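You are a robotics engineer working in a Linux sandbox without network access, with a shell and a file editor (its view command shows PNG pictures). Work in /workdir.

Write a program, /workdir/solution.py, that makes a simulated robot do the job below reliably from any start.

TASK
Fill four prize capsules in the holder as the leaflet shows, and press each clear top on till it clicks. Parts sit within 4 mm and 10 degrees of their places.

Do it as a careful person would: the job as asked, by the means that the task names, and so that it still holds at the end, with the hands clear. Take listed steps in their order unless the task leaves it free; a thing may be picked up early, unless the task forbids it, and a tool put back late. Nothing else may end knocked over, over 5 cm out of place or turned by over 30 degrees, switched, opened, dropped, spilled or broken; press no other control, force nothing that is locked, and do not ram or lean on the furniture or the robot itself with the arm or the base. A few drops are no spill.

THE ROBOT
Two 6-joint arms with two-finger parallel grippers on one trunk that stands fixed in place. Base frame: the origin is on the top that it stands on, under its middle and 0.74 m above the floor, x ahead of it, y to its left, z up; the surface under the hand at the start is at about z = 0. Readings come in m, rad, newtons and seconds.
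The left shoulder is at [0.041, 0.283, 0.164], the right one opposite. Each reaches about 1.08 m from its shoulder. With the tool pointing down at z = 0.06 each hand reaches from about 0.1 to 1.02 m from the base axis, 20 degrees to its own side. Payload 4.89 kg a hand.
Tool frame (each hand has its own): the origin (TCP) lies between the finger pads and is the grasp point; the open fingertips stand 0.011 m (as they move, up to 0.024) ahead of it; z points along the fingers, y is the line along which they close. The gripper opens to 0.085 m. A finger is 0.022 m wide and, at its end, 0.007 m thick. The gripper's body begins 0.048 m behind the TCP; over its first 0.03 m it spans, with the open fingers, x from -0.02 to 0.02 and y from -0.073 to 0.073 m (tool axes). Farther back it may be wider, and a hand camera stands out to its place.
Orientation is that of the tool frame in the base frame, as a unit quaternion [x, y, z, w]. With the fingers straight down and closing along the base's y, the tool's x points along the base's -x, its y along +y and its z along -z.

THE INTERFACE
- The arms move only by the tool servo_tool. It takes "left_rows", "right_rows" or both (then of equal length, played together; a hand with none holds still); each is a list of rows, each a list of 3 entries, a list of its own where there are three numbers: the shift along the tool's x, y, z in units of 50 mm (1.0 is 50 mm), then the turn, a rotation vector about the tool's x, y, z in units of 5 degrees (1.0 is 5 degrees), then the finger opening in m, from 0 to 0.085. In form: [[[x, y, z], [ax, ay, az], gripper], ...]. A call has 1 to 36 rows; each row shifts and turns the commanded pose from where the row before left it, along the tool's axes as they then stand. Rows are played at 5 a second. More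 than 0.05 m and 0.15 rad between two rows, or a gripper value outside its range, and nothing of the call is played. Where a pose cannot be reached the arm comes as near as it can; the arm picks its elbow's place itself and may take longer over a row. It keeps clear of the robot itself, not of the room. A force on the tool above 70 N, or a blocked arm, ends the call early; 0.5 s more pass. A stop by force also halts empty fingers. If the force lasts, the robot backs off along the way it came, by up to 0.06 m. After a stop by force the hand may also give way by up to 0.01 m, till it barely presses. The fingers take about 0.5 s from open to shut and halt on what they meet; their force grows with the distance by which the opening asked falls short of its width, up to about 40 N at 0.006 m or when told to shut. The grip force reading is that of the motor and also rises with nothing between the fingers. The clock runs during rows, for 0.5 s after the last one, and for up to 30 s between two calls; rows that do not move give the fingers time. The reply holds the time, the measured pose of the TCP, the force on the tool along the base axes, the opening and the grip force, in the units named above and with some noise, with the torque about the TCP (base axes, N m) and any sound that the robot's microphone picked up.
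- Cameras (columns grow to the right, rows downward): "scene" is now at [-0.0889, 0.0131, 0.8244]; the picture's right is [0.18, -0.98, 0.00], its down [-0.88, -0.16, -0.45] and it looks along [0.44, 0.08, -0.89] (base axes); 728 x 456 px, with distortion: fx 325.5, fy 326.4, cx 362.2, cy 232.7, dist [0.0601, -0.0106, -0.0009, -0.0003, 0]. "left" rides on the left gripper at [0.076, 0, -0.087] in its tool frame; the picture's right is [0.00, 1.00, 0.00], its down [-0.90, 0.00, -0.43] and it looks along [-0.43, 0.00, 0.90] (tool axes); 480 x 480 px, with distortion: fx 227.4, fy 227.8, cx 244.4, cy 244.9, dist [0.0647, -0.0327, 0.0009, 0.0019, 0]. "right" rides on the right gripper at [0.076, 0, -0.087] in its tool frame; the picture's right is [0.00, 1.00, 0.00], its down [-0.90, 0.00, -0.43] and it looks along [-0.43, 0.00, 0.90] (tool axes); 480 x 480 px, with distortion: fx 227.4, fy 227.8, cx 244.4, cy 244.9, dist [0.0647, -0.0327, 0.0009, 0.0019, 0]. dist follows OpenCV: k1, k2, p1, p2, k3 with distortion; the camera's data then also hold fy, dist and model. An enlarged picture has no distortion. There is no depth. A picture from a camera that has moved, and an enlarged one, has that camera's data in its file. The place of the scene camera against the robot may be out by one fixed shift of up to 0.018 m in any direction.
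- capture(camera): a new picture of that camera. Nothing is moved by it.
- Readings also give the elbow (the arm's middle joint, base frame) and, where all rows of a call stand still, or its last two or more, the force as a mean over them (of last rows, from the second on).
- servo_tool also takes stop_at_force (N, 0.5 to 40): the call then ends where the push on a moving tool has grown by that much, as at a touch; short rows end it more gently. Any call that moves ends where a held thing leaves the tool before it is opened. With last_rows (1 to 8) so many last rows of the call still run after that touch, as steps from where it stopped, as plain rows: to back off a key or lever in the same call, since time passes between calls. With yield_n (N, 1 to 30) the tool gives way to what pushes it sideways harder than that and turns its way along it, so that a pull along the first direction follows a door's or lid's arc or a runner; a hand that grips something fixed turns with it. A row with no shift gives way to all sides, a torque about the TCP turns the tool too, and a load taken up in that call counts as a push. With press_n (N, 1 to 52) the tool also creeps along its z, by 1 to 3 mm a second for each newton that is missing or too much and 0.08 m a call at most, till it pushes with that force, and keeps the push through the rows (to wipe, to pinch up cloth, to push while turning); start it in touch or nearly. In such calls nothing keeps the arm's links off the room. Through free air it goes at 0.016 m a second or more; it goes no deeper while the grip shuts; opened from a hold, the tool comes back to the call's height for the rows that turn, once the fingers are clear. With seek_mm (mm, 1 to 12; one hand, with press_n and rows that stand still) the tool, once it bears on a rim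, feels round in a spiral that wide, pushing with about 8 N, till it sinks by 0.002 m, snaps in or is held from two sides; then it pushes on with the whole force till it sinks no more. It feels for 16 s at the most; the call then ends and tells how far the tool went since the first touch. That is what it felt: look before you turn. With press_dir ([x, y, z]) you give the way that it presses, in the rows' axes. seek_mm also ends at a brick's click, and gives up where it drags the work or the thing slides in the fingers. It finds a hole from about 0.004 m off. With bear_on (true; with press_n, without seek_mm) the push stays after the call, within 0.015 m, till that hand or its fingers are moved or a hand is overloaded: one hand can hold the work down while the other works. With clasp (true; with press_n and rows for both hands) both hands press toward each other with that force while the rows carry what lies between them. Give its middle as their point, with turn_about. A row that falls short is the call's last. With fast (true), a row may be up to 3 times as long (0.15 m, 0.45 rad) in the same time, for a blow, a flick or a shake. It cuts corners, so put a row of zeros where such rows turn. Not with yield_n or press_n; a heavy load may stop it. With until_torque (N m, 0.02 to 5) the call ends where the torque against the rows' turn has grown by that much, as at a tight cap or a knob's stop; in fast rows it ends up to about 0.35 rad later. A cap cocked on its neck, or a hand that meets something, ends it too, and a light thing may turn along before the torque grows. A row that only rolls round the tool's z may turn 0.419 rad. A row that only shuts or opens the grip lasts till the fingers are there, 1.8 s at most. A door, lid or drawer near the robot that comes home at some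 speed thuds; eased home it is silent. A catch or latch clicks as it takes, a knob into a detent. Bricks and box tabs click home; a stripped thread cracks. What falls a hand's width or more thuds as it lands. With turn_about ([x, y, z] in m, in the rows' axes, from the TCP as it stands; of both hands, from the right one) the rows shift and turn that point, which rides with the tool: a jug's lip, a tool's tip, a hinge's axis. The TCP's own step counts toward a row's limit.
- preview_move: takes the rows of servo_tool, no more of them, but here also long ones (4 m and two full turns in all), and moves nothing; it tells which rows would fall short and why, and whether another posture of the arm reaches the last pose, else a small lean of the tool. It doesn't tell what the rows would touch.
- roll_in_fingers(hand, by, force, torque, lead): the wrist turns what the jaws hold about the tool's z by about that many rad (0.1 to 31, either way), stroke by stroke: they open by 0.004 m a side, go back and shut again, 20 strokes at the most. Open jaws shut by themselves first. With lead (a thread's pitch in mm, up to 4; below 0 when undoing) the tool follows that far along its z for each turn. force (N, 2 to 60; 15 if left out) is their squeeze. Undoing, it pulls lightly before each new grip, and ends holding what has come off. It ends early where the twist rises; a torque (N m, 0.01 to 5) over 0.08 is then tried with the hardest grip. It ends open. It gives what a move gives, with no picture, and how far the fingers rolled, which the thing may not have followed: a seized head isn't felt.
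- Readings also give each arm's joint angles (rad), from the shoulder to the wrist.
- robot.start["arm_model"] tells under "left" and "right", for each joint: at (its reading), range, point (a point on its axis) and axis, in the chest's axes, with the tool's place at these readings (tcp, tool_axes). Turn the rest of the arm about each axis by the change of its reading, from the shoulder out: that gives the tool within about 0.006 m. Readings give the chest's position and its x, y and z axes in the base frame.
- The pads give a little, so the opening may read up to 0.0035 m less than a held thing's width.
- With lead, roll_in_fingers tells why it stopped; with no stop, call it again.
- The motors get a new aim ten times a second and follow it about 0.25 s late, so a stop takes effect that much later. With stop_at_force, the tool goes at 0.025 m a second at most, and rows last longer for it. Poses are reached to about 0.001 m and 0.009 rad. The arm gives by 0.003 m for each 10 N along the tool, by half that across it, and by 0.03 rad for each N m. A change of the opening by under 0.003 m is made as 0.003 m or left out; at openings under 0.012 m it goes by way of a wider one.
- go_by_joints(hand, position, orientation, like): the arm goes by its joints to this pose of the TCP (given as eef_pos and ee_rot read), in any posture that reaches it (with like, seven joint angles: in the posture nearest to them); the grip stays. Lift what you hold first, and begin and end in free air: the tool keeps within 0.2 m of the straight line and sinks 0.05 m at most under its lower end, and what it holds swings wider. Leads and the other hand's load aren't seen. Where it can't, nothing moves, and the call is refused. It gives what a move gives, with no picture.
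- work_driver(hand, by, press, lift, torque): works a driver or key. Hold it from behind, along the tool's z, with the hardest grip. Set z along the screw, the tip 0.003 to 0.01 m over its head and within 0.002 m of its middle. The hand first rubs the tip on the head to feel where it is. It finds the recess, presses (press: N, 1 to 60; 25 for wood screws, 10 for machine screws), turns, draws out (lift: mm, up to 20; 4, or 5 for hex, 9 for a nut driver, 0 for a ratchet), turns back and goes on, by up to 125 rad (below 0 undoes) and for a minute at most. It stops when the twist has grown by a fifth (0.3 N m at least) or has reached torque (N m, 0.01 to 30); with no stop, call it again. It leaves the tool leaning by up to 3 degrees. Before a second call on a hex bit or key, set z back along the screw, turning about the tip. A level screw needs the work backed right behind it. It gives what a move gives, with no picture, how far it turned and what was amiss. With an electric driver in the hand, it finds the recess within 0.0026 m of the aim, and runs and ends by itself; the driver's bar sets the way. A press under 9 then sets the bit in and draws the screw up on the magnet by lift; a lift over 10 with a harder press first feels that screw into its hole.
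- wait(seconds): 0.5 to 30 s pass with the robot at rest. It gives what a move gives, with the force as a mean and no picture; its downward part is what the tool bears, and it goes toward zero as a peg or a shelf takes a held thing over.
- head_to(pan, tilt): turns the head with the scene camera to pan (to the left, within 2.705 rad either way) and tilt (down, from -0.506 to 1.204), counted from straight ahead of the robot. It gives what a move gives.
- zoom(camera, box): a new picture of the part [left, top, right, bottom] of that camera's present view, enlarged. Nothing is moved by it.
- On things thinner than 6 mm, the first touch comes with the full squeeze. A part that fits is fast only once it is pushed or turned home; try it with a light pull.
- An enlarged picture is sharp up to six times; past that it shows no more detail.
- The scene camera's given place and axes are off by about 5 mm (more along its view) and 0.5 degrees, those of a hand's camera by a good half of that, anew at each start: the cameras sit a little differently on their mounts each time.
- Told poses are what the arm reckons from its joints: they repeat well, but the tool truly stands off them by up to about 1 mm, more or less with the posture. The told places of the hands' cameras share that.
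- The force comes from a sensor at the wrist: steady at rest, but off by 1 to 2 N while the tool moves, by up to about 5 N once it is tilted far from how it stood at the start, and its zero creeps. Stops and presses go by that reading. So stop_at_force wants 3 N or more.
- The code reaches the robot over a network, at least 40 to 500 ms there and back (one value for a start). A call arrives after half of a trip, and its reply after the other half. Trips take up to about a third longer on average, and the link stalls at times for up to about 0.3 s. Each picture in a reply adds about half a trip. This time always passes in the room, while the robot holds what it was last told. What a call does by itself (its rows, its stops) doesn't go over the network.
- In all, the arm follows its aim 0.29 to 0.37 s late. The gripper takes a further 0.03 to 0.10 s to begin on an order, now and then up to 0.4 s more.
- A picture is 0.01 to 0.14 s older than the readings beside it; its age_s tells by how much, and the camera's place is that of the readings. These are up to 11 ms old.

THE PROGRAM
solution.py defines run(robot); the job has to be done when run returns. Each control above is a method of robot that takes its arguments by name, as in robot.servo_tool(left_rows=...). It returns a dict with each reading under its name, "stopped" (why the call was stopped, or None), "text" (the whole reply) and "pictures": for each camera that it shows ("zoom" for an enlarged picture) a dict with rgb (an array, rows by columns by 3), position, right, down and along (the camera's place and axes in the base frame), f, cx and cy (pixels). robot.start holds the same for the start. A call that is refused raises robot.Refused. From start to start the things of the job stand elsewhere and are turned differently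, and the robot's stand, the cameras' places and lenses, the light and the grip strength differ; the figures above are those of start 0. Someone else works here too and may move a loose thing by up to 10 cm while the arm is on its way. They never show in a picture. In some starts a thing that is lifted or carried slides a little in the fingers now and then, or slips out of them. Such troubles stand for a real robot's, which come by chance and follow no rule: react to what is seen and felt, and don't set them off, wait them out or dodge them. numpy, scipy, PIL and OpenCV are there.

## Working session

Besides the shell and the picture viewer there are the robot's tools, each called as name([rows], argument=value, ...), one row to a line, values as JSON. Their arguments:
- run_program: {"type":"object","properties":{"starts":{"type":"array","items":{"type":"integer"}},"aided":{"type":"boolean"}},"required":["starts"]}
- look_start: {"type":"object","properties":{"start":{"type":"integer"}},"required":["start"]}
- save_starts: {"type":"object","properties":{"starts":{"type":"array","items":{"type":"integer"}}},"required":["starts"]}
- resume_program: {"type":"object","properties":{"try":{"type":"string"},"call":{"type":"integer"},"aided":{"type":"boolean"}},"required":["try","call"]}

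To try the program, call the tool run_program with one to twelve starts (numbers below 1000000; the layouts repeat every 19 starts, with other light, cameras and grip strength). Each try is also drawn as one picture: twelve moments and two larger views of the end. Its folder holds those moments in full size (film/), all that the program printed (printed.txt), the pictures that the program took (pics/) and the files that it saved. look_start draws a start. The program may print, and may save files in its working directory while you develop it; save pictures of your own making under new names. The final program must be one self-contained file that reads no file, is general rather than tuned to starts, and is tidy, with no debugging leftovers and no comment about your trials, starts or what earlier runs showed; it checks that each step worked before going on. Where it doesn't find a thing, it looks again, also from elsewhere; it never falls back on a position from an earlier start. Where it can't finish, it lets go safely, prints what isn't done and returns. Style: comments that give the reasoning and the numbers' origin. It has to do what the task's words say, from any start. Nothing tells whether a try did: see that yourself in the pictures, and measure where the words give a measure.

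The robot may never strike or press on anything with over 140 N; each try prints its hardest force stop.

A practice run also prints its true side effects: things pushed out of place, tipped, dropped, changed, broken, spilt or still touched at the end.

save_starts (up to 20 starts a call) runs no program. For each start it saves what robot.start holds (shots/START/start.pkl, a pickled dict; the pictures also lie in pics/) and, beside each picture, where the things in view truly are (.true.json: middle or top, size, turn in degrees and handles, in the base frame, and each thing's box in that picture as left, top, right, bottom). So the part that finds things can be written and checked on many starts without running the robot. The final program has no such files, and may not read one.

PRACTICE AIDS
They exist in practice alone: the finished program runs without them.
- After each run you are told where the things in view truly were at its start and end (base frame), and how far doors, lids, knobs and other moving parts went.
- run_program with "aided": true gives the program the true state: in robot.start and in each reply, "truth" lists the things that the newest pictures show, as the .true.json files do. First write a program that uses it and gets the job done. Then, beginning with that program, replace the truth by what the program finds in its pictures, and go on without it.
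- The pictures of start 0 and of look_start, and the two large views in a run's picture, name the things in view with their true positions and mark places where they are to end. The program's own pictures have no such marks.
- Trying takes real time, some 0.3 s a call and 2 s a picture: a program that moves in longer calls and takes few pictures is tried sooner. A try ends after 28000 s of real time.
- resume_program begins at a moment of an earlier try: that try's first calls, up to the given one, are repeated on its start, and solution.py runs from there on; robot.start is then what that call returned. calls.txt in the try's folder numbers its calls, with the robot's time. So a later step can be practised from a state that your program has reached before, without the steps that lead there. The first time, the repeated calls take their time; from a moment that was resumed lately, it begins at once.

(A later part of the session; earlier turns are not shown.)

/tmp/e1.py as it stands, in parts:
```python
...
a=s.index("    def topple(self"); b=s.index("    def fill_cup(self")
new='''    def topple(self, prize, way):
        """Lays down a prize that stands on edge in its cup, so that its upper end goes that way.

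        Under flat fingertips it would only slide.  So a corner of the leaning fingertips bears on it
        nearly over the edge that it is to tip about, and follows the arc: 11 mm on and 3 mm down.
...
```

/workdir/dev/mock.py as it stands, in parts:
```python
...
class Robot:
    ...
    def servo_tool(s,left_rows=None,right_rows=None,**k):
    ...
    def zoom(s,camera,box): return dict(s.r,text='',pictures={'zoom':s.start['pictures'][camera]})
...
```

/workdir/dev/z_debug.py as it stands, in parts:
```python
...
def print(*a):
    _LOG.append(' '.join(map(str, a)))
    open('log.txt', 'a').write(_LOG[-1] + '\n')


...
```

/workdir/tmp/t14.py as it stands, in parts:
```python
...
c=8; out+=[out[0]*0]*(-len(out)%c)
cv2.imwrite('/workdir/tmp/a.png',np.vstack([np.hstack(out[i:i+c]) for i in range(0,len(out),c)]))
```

View /workdir/runs/046_start102/film.png

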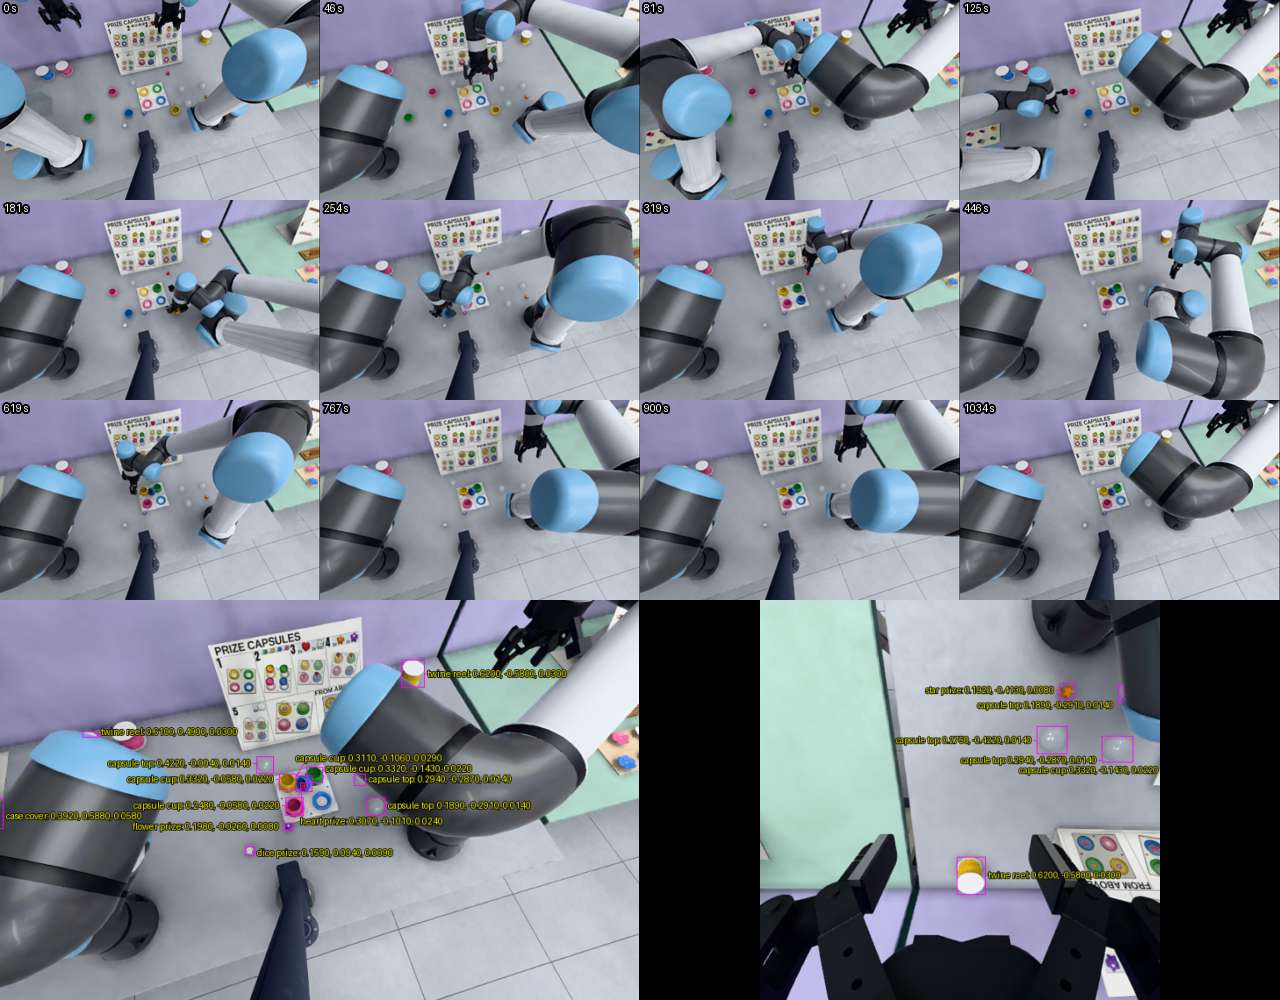

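```bash
cd /workdir/runs/046_start102; ls; ls pics | grep png | tr '\n' ' ' | head -c 3000; echo; sed -n 1,5p calls.txt; wc -l calls.txt
```

```text
calls.txt
film
film.png
pics
printed.txt
solution.py
000_left.png 000_right.png 000_scene.png 006_left.png 010_left.png 013_left.png 017_left.png 023_right.png 026_right.png 030_right.png 033_right.png 038_zoom.png 041_zoom.png 045_zoom.png 049_zoom.png 056_zoom.png 059_zoom.png 063_zoom.png 067_zoom.png 071_zoom.png 079_zoom.png 091_zoom.png 099_zoom.png 103_zoom.png 112_zoom.png 118_zoom.png 122_zoom.png 125_zoom.png 129_zoom.png 136_zoom.png 147_zoom.png 154_zoom.png 157_zoom.png 166_zoom.png 170_zoom.png 176_zoom.png 180_zoom.png 188_zoom.png 192_zoom.png 198_zoom.png 202_zoom.png 210_zoom.png 214_zoom.png 217_zoom.png 223_zoom.png 227_zoom.png 235_zoom.png 238_right.png 242_right.png 245_right.png 248_right.png 251_right.png 257_left.png 260_left.png 263_left.png 266_left.png 270_zoom.png 273_zoom.png 276_zoom.png 279_zoom.png 282_left.png 285_left.png 289_left.png 292_left.png 295_left.png 298_left.png 305_right.png 308_right.png 311_right.png 314_right.png 317_right.png 320_right.png 324_zoom.png 327_zoom.png 330_zoom.png 333_zoom.png 336_zoom.png 339_right.png 343_right.png 346_right.png 349_right.png 352_right.png 357_left.png 360_left.png 363_left.png 367_left.png 370_zoom.png 373_zoom.png 376_zoom.png 379_zoom.png 382_left.png 386_left.png 389_left.png 392_left.png 395_left.png 398_left.png 404_right.png 408_right.png 411_right.png 414_right.png 417_right.png 420_right.png 423_zoom.png 427_zoom.png 430_zoom.png 433_right.png 436_right.png 439_right.png 442_right.png 445_right.png 450_left.png 454_left.png 457_left.png 460_left.png 463_zoom.png 466_zoom.png 469_zoom.png 472_zoom.png 475_left.png 479_left.png 482_left.png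 485_left.png 488_left.png 491_left.png 497_right.png 500_right.png 504_right.png 507_right.png 510_right.png 513_right.png 516_zoom.png 519_zoom.png 522_zoom.png 525_right.png 529_right.png 532_right.png 535_right.png 538_right.png 543_left.png 546_left.png 549_left.png 552_left.png 555_zoom.png 559_zoom.png 562_zoom.png 565_zoom.png 568_left.png 571_left.png 574_left.png 577_left.png 580_left.png 583_left.png 590_right.png 593_right.png 596_right.png 599_right.png 602_right.png 605_right.png 608_zoom.png 611_zoom.png 614_zoom.png 617_right.png 621_right.png 624_right.png 627_right.png 630_right.png 635_left.png 638_left.png 641_left.png 644_left.png 647_zoom.png 650_zoom.png 653_zoom.png 656_zoom.png 660_left.png 663_left.png 666_left.png 669_left.png 672_left.png 675_left.png 681_right.png 684_right.png 687_right.png 690_right.png 694_right.png 697_right.png 700_zoom.png 703_zoom.png 706_zoom.png 709_zoom.png 
1 4.2 s servo_tool
2 8.2 s servo_tool
3 8.5 s preview_move
4 11.1 s servo_tool
5 11.4 s capture
656 calls.txt
```

```bash
cd /workdir; cat > tmp/pm.py <<'EOF'
# montage of a run's own pictures: pm.py RUN cols size n,n,n
import sys,glob,cv2,numpy as np
run,cols,size=sys.argv[1],int(sys.argv[2]),int(sys.argv[3])
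ims=[]
for n in sys.argv[4].split(','):
    f=sorted(glob.glob(f'/workdir/runs/{run}/pics/{int(n):03d}_*.png'))[0]
    im=cv2.resize(cv2.imread(f),(size,size),interpolation=cv2.INTER_AREA)
    cv2.putText(im,n,(4,16),0,0.6,(0,0,255),2); ims.append(im)
while len(ims)%cols: ims.append(ims[0]*0)
cv2.imwrite('/workdir/tmp/a.png',np.vstack([np.hstack(ims[i:i+cols]) for i in range(0,len(ims),cols)]))
EOF
python3 tmp/pm.py 046_start102 4 320 210,214,217,223,227,235,238,270; sed -n 190,225p runs/046_start102/calls.txt | tr '\n' ';'; ls runs/046_start103/pics | grep png | head -90 | tr '\n' ' '
```

```text
190 336.1 s preview_move;191 339.4 s servo_tool;192 339.7 s zoom;193 341.5 s servo_tool;194 343.7 s servo_tool;195 345.8 s servo_tool;196 348.2 s servo_tool;197 350.4 s servo_tool;198 350.7 s preview_move;199 353.0 s servo_tool;200 353.3 s zoom;201 354.0 s preview_move;202 356.0 s servo_tool;203 356.2 s capture;204 357.9 s preview_move;205 361.5 s servo_tool;206 361.8 s capture;207 362.2 s preview_move;208 364.5 s servo_tool;209 364.8 s capture;210 365.2 s preview_move;211 368.2 s servo_tool;212 368.5 s capture;213 368.9 s preview_move;214 371.5 s servo_tool;215 371.8 s capture;216 372.2 s preview_move;217 375.9 s servo_tool;218 376.2 s preview_move;219 378.8 s servo_tool;220 379.1 s capture;221 379.5 s preview_move;222 381.8 s servo_tool;223 382.1 s capture;224 382.6 s preview_move;225 385.5 s servo_tool;000_left.png 000_right.png 000_scene.png 006_left.png 010_left.png 013_left.png 017_left.png 023_right.png 026_right.png 030_right.png 033_right.png 038_zoom.png 041_zoom.png 045_zoom.png 048_zoom.png 057_zoom.png 061_zoom.png 064_zoom.png 068_zoom.png 072_zoom.png 080_zoom.png 083_zoom.png 093_zoom.png 096_zoom.png 1000_zoom.png 1004_zoom.png 1007_zoom.png 1010_left.png 1013_left.png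 1016_left.png 1019_left.png 1022_left.png 1025_left.png 1031_right.png 1034_right.png 1037_right.png 103_zoom.png 1040_right.png 1043_right.png 1046_right.png 1049_zoom.png 1052_zoom.png 1056_zoom.png 1059_zoom.png 1062_zoom.png 1065_zoom.png 1068_right.png 1071_right.png 1074_right.png 1077_right.png 1080_right.png 1085_left.png 1088_left.png 1091_left.png 1094_left.png 1097_zoom.png 109_left.png 1100_zoom.png 1103_zoom.png 1106_zoom.png 1109_left.png 1112_left.png 1116_left.png 1119_left.png 1122_left.png 1125_left.png 112_zoom.png 1132_right.png 1135_right.png 1138_right.png 1141_right.png 1144_right.png 1147_right.png 1150_zoom.png 1153_zoom.png 1156_zoom.png 1159_zoom.png 1162_zoom.png 1165_zoom.png 1168_right.png 116_zoom.png 1172_right.png 1175_right.png 1178_right.png 1181_right.png 1186_left.png 1189_left.png 1192_left.png 1195_left.png 1198_zoom.png 
```

View /workdir/tmp/a.png

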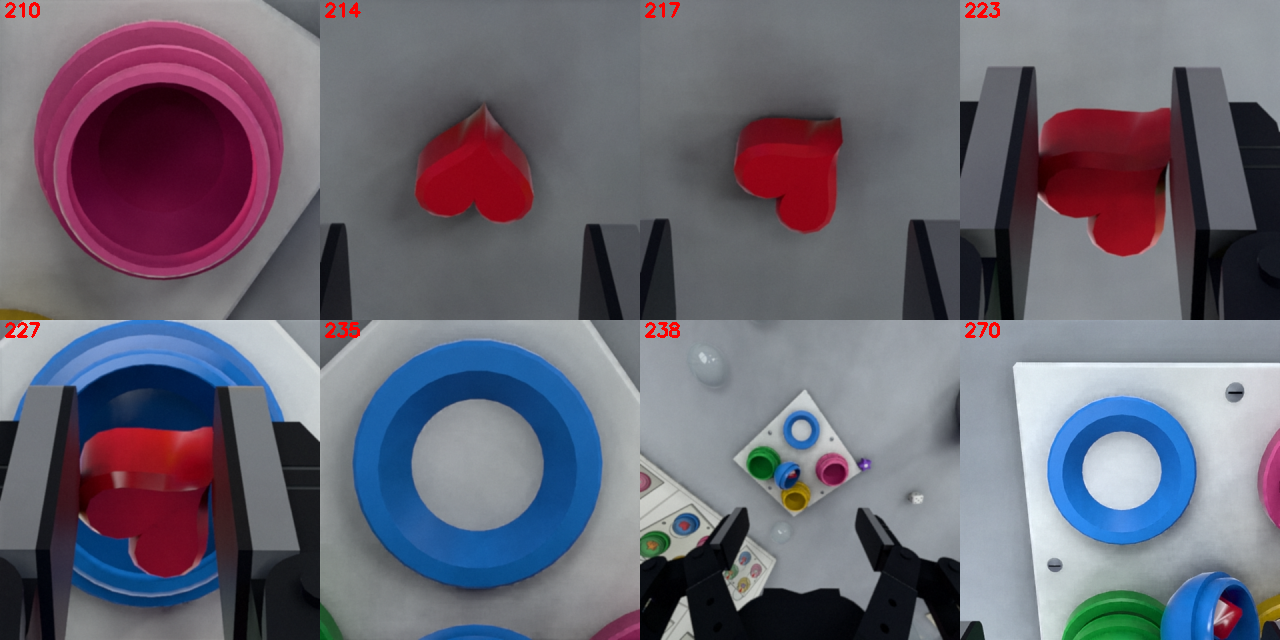

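```bash
cd /workdir; for r in 030_start14 031_start0 032_start0 033_start0 034_start4 036_start4 037_start0; do echo $r; grep -n "self.let_go(" runs/$r/solution.py | grep PRIZES; grep -n "'heart': Tail" runs/$r/solution.py; done; grep -h "held heart" runs/03[0-2]_*/log.txt | sed 's/.*gap/gap/' | tr '\n' ';'
cat > solution.py <<'EOF'
import numpy as np
def run(robot):
    def say(t,r):
        print(t,{k[6:]:r[k] for k in r if k.startswith('right') and k[6:] in('eef_pos','force','finger_gap','grip_force')},r.get('stopped'))
    def truth():
        r=robot.zoom(camera='right',box=[170,240,330,400])
        t=r['truth']; t=t['things'] if isinstance(t,dict) else t
        print('   ',[(a['name'],a['centre'],a['tilt']) for a in t if 'heart' in a['name'] or ('cup' in a['name'] and a['centre'][0]<0.3 and a['centre'][1]<-0.1)])
    r=robot.start; say('start',r); truth()
    g=r['right_finger_gap']+0.003
    r=robot.servo_tool(right_rows=[[[0,0,0],[0,0,0],g]]*4); say('open',r); truth()
    for i in range(4):
        r=robot.servo_tool(right_rows=[[[0,0,-0.15],[0,0,0],g]]+[[[0,0,0],[0,0,0],g]]*2); say('back',r); truth()
EOF
```

```text
030_start14
031_start0
1496:        self.let_go(0.0015 if thing.kind in PRIZES else 0.012)
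1073:TAILS = {'heart': Tail((47, -47), 0.0, 0.021, 0.55, 0.0023),
032_start0
1517:        self.let_go(0.0015 if thing.kind in PRIZES else 0.012)
1082:TAILS = {'heart': Tail((47, -47), 0.0, 0.021, 0.55, 0.0023),
033_start0
1517:        self.let_go(0.0015 if thing.kind in PRIZES else 0.012)
1082:TAILS = {'heart': Tail((47, -47), 0.0, 0.021, 0.55, 0.0023),
034_start4
036_start4
037_start0
1536:        self.let_go(0.003 if thing.kind in PRIZES else 0.012)
1101:TAILS = {'heart': Tail((47, -47), 0.0, 0.021, 0.55, 0.0023),
gap 0.0211 18.8;gap 0.0211 19.4;gap 0.0206 18.5;gap 0.0213 18.5;gap 0.0213 18.6;gap 0.0211 17.0;gap 0.0211 17.5;gap 0.0208 17.7;gap 0.0208 18.1;gap 0.0213 20.7;gap 0.0213 20.6;
```

resume_program(try="046_start102", call=195, aided=true)

```text
start 102: the program ran to its end; ended at 357 s after 11 calls; force stops 0; side effects: wj cup blue is still touched; picture: runs/047_start102/film.png
truly, at the start (base frame, m): capsule cup middle [0.378, 0.124, 0.014], turned 148.0 degrees; dice prize middle [0.159, 0.094, 0.009], turned 150.0 degrees; capsule cup middle [0.218, 0.058, 0.014], turned 102.0 degrees; heart prize middle [0.42, -0.243, 0.008], turned -51.0 degrees; capsule cup middle [0.163, -0.203, 0.014], turned 6.0 degrees; flower prize middle [0.198, -0.026, 0.008], turned 19.0 degrees; capsule cup middle [0.256, 0.276, 0.014], turned -87.0 degrees; star prize middle [0.192, -0.413, 0.008], turned 72.0 degrees; capsule top middle [0.294, -0.287, 0.014], turned 80.0 degrees; capsule top middle [0.189, -0.291, 0.014], turned 175.0 degrees; capsule top middle [0.422, -0.004, 0.014], turned -148.0 degrees; capsule top middle [0.275, -0.422, 0.014], turned -141.0 degrees; leaflet middle [0.586, -0.156, 0.133], turned -91.0 degrees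; twine reel middle [0.62, 0.38, 0.03], turned 180.0 degrees; twine reel middle [0.61, 0.49, 0.03], turned -140.0 degrees; twine reel middle [0.62, -0.58, 0.03], turned -100.0 degrees
truly, at the end (base frame, m): capsule cup middle [0.248, -0.058, 0.022], turned 148.0 degrees; dice prize middle [0.159, 0.094, 0.009], turned 150.0 degrees; capsule cup middle [0.258, -0.131, 0.048], turned 101.0 degrees; heart prize middle [0.254, -0.136, 0.045], turned -83.0 degrees; capsule cup middle [0.332, -0.058, 0.022], turned 6.0 degrees; flower prize middle [0.198, -0.026, 0.008], turned 19.0 degrees; capsule cup middle [0.331, -0.143, 0.022], turned -87.0 degrees; star prize middle [0.192, -0.413, 0.008], turned 72.0 degrees; capsule top middle [0.294, -0.287, 0.014], turned 80.0 degrees; capsule top middle [0.189, -0.291, 0.014], turned 175.0 degrees; capsule top middle [0.422, -0.004, 0.014], turned -148.0 degrees; capsule top middle [0.275, -0.422, 0.014], turned -141.0 degrees; case cover middle [0.392, 0.588, 0.058], turned -90.0 degrees; leaflet middle [0.586, -0.156, 0.133], turned -91.0 degrees; twine reel middle [0.61, 0.49, 0.03], turned -140.0 degrees
start {'eef_pos': [0.2527, -0.1376, 0.0581], 'force': [0.1, -0.4, -0.3], 'finger_gap': 0.0212, 'grip_force': 19.5} None
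    [('capsule cup', [0.248, -0.142, 0.022], 0), ('heart prize', [0.247, -0.139, 0.03], 32)]
open {'eef_pos': [0.2527, -0.1375, 0.0582], 'force': [0.3, -0.6, 0.1], 'finger_gap': 0.0236, 'grip_force': 0.0} None
    [('capsule cup', [0.248, -0.142, 0.022], 0), ('heart prize', [0.243, -0.147, 0.02], 0)]
back {'eef_pos': [0.2551, -0.1342, 0.0644], 'force': [0.0, -0.9, -1.7], 'finger_gap': 0.0236, 'grip_force': 0.0} None
    [('capsule cup', [0.25, -0.14, 0.028], 0), ('heart prize', [0.246, -0.144, 0.026], 0)]
back {'eef_pos': [0.2578, -0.132, 0.0708], 'force': [0.6, -0.8, -1.1], 'finger_gap': 0.0236, 'grip_force': 0.1} None
    [('capsule cup', [0.253, -0.137, 0.034], 0), ('heart prize', [0.249, -0.142, 0.032], 0)]
back {'eef_pos': [0.2602, -0.129, 0.077], 'force': [-0.1, -0.8, -1.6], 'finger_gap': 0.0236, 'grip_force': 0.1} None
    [('capsule cup', [0.255, -0.134, 0.041], 0), ('heart prize', [0.251, -0.139, 0.038], 0)]
back {'eef_pos': [0.2631, -0.1259, 0.0838], 'force': [0.4, -1.1, -1.6], 'finger_gap': 0.0236, 'grip_force': 0.2} None
    [('capsule cup', [0.258, -0.131, 0.048], 0), ('heart prize', [0.254, -0.136, 0.045], 0)]
```

```bash
cd /workdir; cat runs/03[0-3]_*/log.txt | grep -E "^\[.*\]  cup " | awk '{print $5}' | sort | uniq -c; grep -E "^\[.*\]  cup .* False" runs/03[0-9]_*/log.txt | head; cat dev/d_survey.py
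```

```text
     19 False
    142 True
runs/031_start13/log.txt:[100 156s]  cup yellow False err [-0.3, 85.7, 0.0] tilt 0/0
runs/031_start13/log.txt:[106 162s]  cup yellow False err [-0.3, 85.7, 0.0] tilt 0/0
runs/031_start13/log.txt:[112 168s]  cup yellow False err [-0.3, 85.7, 0.0] tilt 0/0
runs/031_start13/log.txt:[118 174s]  cup yellow False err [-0.3, 85.7, 0.0] tilt 0/0
runs/031_start13/log.txt:[124 180s]  cup yellow False err [-0.3, 85.7, 0.0] tilt 0/0
runs/031_start13/log.txt:[130 186s]  cup yellow False err [-0.3, 85.7, 0.0] tilt 0/0
runs/031_start13/log.txt:[136 192s]  cup yellow False err [-0.3, 85.7, 0.0] tilt 0/0
runs/031_start13/log.txt:[142 198s]  cup yellow False err [-0.3, 85.7, 0.0] tilt 0/0
runs/031_start13/log.txt:[148 204s]  cup yellow False err [-0.3, 85.7, 0.0] tilt 0/0
runs/031_start13/log.txt:[154 210s]  cup yellow False err [-0.3, 85.7, 0.0] tilt 0/0


# ------------------------------------------------------------------ the survey

CELL = 0.0015
GRID = np.stack(np.meshgrid(np.arange(-0.12, 0.62, CELL), np.arange(-0.62, 0.62, CELL), 0.0,
                            indexing='ij'), -1)[:, :, 0]
FINGER_ROW = 275        # the open fingers fill a hand camera's picture below this row


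def whiteness(image):
    """Paper is warmer in colour than the grey table, though not always brighter."""
    return (ramp(tint(image, 0, 2), 0.01, 0.06) * ramp(saturation(image), 0.3, 0.2)
            * ramp(image.mean(2), 0.2, 0.35))


def paleness(image):
    """The die is brighter than the 45 mm of table round it, or warmer, and mostly both."""
    around = cv2.medianBlur((image * 160).clip(0, 255).astype(np.uint8), 31) / 160
    ratio = (image + 0.03) / (around + 0.03)
    return (ramp(np.log(ratio.mean(2)) / 0.15 + np.log(ratio[..., 0] / ratio[..., 2]) / 0.08, 0.2, 1.0)
            * ramp(saturation(image), 0.25, 0.15) * ramp(saturation(around), 0.25, 0.15))


def glassiness(image):
    """About 1 higher on a clear top than on the table round it."""
    return (tint(image, 1, 0).clip(-0.02, 0.04) / 0.022 * ramp(saturation(image), 0.16, 0.1)
            * ramp(image.mean(2), 0.15, 0.3))


def ring_mean(values, inner, outer):
    reach = int(outer / CELL) + 1
    radius = CELL * np.hypot(*np.mgrid[-reach:reach + 1, -reach:reach + 1])
    ring = ((radius >= inner) & (radius < outer)).astype(np.float32)
    return cv2.filter2D(values.astype(np.float32), -1, ring / ring.sum())


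def peaks(score, least):
    """The best places of a map, as (score, point)."""
    cells = np.argwhere((score > least) & (score == cv2.dilate(score, np.ones((25, 25)))))
    return sorted(((score[i, j], GRID[i, j]) for i, j in cells), key=lambda peak: -peak[0])[:8]


class Chart:
    """Whole pictures laid flat at half the height of the parts, and merged."""

    LEVEL = GRID + 0.011 * UP

    def __init__(self, views, table):
        self.images, self.weights = [], []
        for view in views:
            pixels = view.pixels(self.LEVEL)
            rays = np.linspace(self.LEVEL[::4, ::4], view.place, 24)[:-3]
            hidden = table.to_screens(rays.reshape(1, -1, 3), view).reshape(rays.shape[:-1]).min(0) < 0.005
            seen = (view.inside(pixels) & (pixels[..., 1] < FINGER_ROW)
                    & (cv2.resize(hidden.astype(np.uint8), GRID.shape[1::-1]) == 0))
            self.images.append(sampled(view.image(), pixels))
            # Steep views count most, since they smear a part's height least over the table.
            self.weights.append(seen * (view.place[2] / length(GRID - view.place)) ** 4)
        self.known = ramp(sum(self.weights), 0.03, 0.1)

    def merged(self, feature, *arguments):
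        total = sum(feature(image, *arguments) * weight for image, weight in zip(self.images, self.weights))
        return self.known * total / (sum(self.weights) + 1e-6)

    def spots(self, kind):
        """How much each cell looks like the middle of such a part: a full disc with nothing round it."""
        if kind == 'die':       # what is hidden may be white too, as the leaflet is
            values = self.merged(paleness)
            return ring_mean(values, 0, 0.009) - ring_mean(values + 1 - self.known, 0.016, 0.022)
        values = self.merged(glassiness) if kind == 'top' else self.merged(likeness, kind)
        if kind in PRIZES:
            return ring_mean(values, 0, 0.009) - ring_mean(values, 0.016, 0.022)
        core, band = ring_mean(values, 0, 0.013), ring_mean(values, 0.013, 0.024)
        return band + np.minimum(core - band, 0.05) - ring_mean(values, 0.031, 0.038)

    def holder(self):
        """The four rings that best keep the holder's pattern, as [x, y, yaw], or None."""
        found = []
        for colour in RINGS:
            values = self.merged(likeness, colour)
            score = ring_mean(values, 0.018, 0.027) - 0.6 * (ring_mean(values, 0, 0.012)
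                                                             + ring_mean(values, 0.033, 0.037))
            found.append([complex(*point[:2]) for _, point in peaks(score, 0.3)])
        pattern = np.array([complex(*place) for place in RINGS.values()])
        best, least = None, 0.008
        for rings in map(np.array, itertools.product(*found)):
            middle = rings.mean()
            yaw = np.angle(((rings - middle) * pattern.conj()).sum())
            miss = abs(rings - middle - pattern * np.exp(1j * yaw)).max()
            if miss < least:
                best, least = np.array([middle.real, middle.imag, yaw]), miss
        return best

    def leaflet(self, holder):
        """The middle of the leaflet's foot, as [x, y, yaw], or None: paper beyond it, table before."""
        paper = (2 * self.merged(whiteness) - self.known) * (off_plate(holder, GRID) > 0.008)
        steps = CELL * np.stack(np.mgrid[-45:46, -165:166, 0:1], -1)[:, :, 0]
        found = []
        for yaw in np.arange(-0.25, 0.25, 0.01):
            beyond, aside, _ = np.moveaxis(steps @ about_z(yaw), -1, 0)
            sheet = (beyond > 0) & (beyond < 0.015) & (abs(aside) < LEAFLET_HALF)
            pattern = 2.0 * sheet - ((abs(beyond) < 0.015) & (abs(aside) < LEAFLET_HALF + 0.025))
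            score = cv2.filter2D(paper, -1, pattern / abs(pattern).sum()) * (GRID[..., 0] > holder[0])
            found.append((score.max(), *GRID[np.unravel_index(score.argmax(), score.shape)][:2], yaw))
        score, x, y, yaw = max(found)
        # The chart lies 11 mm above the foot, which draws it some 5 mm toward the cameras.
        return np.array([x + 0.005, y, yaw]) if score > 0.35 else None


def off_plate(holder, points):
    """The level distance from the holder's plate; below 0 over it."""
    return to_box((points[..., :2] - holder[:2]) @ about_z(holder[2])[:2, :2], 0.0, PLATE_HALF)


class Thing:
    """A part as last seen: in the base frame, or in the tool's frame while it is held."""

    def __init__(self, kind, place, score):
        self.kind, self.model, self.place, self.score = kind, MODELS[kind], place, score
        self.axes = np.eye(3)
        self.keyed = kind == 'heart'    # whether it is known which side is its front, or of a round part its top
        self.looks = []

    def period(self):
        """The turn after which it cannot be told from what it was."""
        return 2 * np.pi if self.keyed else self.model.period

    def post(self):
        """The upright cylinder that it takes up, as (place, radius, top)."""
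        return self.place, self.model.radius + 0.001, self.place[2] + self.model.depth(-self.axes)


class Table:
    """What is known of the table and of what stands on it."""

    def __init__(self, robot):
        self.holder = self.leaflet = None
        self.loose = []
        self.built = {}     # for each ring with a cup, the height of what stands on it
        self.placed = {}    # the parts that are in their places, by (kind, colour of the ring)
        self.clicks = 0         # how many have been heard
        self.hands = [Hand(robot, name, self) for name in ('left', 'right')]

    def enter(self, entry, thing):
        self.loose.remove(thing)
        self.placed[entry] = thing

    def to_fixtures(self, points):
        """The distance to what bounds the work place.

        The leaflet leans back from its foot, and its prop reaches nearly to the wall.  Low
        things of other jobs stand along that wall, and from 0.55 m to either side.
        """
        if self.leaflet is None:
            return np.ones(points.shape[:-1])
        shifted = points - [*self.leaflet[:2], 0.0]
        local = shifted @ about_z(self.leaflet[2])
        face = np.array([-LEAFLET_HEIGHT, 0.0, LEAFLET_BACK]) / np.hypot(LEAFLET_HEIGHT, LEAFLET_BACK)
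        leaflet = np.max([local @ face, abs(local[..., 1]) - LEAFLET_HALF, local[..., 2] - LEAFLET_HEIGHT], 0)
        return np.min([leaflet, LEAFLET_BACK - shifted[..., 0],
                       np.maximum(0.09 - shifted[..., 0], points[..., 2] - 0.07),
                       np.maximum(0.53 - abs(points[..., 1] - self.holder[1]), points[..., 2] - 0.13)], 0)

    def posts(self, ignore=None):
        return ([thing.post() for thing in self.loose if thing is not ignore]
                + [(ring_middle(self.holder, colour), TOP_RADIUS, top) for colour, top in self.built.items()])

    def to_things(self, points, ignore=None):
        if self.holder is None:
            return points[..., 2] - 0.06
        rings = [(ring_middle(self.holder, colour), RING_OUTSIDE, RING_TOP) for colour in RINGS]
        return np.min([np.maximum(off_plate(self.holder, points), points[..., 2] - PLATE_TOP)]
                      + [to_post(points, *post) for post in rings + self.posts(ignore)], 0)

    def ring_at(self, place):
        """The colour of the ring that this place is over, or None."""
        return next((colour for colour in RINGS
                     if length((place - ring_middle(self.holder, colour))[:2]) < 0.014), None)

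    def floor_under(self, kind, place):
        if self.ring_at(place) in self.built:
            return TOP_SEAT if kind == 'top' else PLATE_TOP + CUP_FLOOR
        return PLATE_TOP if off_plate(self.holder, place) < 0 else 0.0

    def routes(self, start, goal):
        """Level routes for a load, the best first.  It is not carried over other things needlessly."""
        spots = [on_holder(self.holder, np.array([x, y, 0.0]))[:2]
                 for x, y in itertools.product((-0.125, 0, 0.125), repeat=2) if x or y]
        spots += [(start + goal) / 2 + 0.08 * way for way in WAYS[::15]]
        posts = self.posts()

        def cost(route):
            points = np.linspace(route[:-1], route[1:], 25)
            risk = 1 + 6 * ramp(off_plate(self.holder, points), 0.03, 0.0)
            for place, radius, _ in posts:
                risk += 6 * ramp(length(points - place[:2]) - radius, 0.035, 0.015)
            return length(np.diff(route, axis=0)) @ risk.mean(0) + 0.02 * len(route)
        return sorted((np.array([start, *via, goal]) for count in range(3)
                       for via in itertools.permutations(spots, count)), key=cost)[:30]

    def to_screens(self, points, view):
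        """The distance to what can hide the table in that view: mast, leaflet and the arms."""
        spans = [to_mast(points), self.to_fixtures(points)]
        for hand in self.hands:
            links, _ = arm_links(hand.side, (view.pose if hand is view.hand else hand.parking)[None])
            spans += [to_capsule(points, *links[name]) - 0.005 for name in ('base', 'shoulder', 'upper arm')]
        return np.min(spans, 0)

    def note(self, views):
        """Replaces the loose things in the area that these pictures show by those seen now.

        What has been seen on the holder from close by is kept, as it may not show from afar.
        """
        chart = Chart(views, self)
        shown = ring_mean(chart.known, 0, 0.02)
        self.loose = [thing for thing in self.loose
                      if shown.flat[length(GRID[..., :2] - thing.place[:2]).argmin()] < 0.9
                      or (thing.score == 1 and off_plate(self.holder, thing.place) < 0)]
        found = []
        for kind, model in MODELS.items():
            if kind != 'top' and (kind, PRIZES.get(kind, kind)) in self.placed:
                continue
            for score, point in peaks(chart.spots(kind), 0.4):
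                # The holder's own colours look somewhat like parts, and so does the back of the mast.
                if off_plate(self.holder, point) < 0:
                    score *= score - 0.15 if kind not in ('die', 'top') else 0.0
                score *= ramp(self.to_fixtures(point), 0.0, 0.012) * (0.55 if point[0] < -0.04 else 1.0)
                height = self.floor_under(kind, point) + model.depth(np.eye(3))
                found.append(Thing(kind, point + height * UP, score))
        for thing in sorted(found, key=lambda thing: -thing.score):
            if thing.score > 0.3 and all(length(thing.place[:2] - other.place[:2]) > other.post()[1]
                                         for other in self.loose):
                self.loose.append(thing)
```

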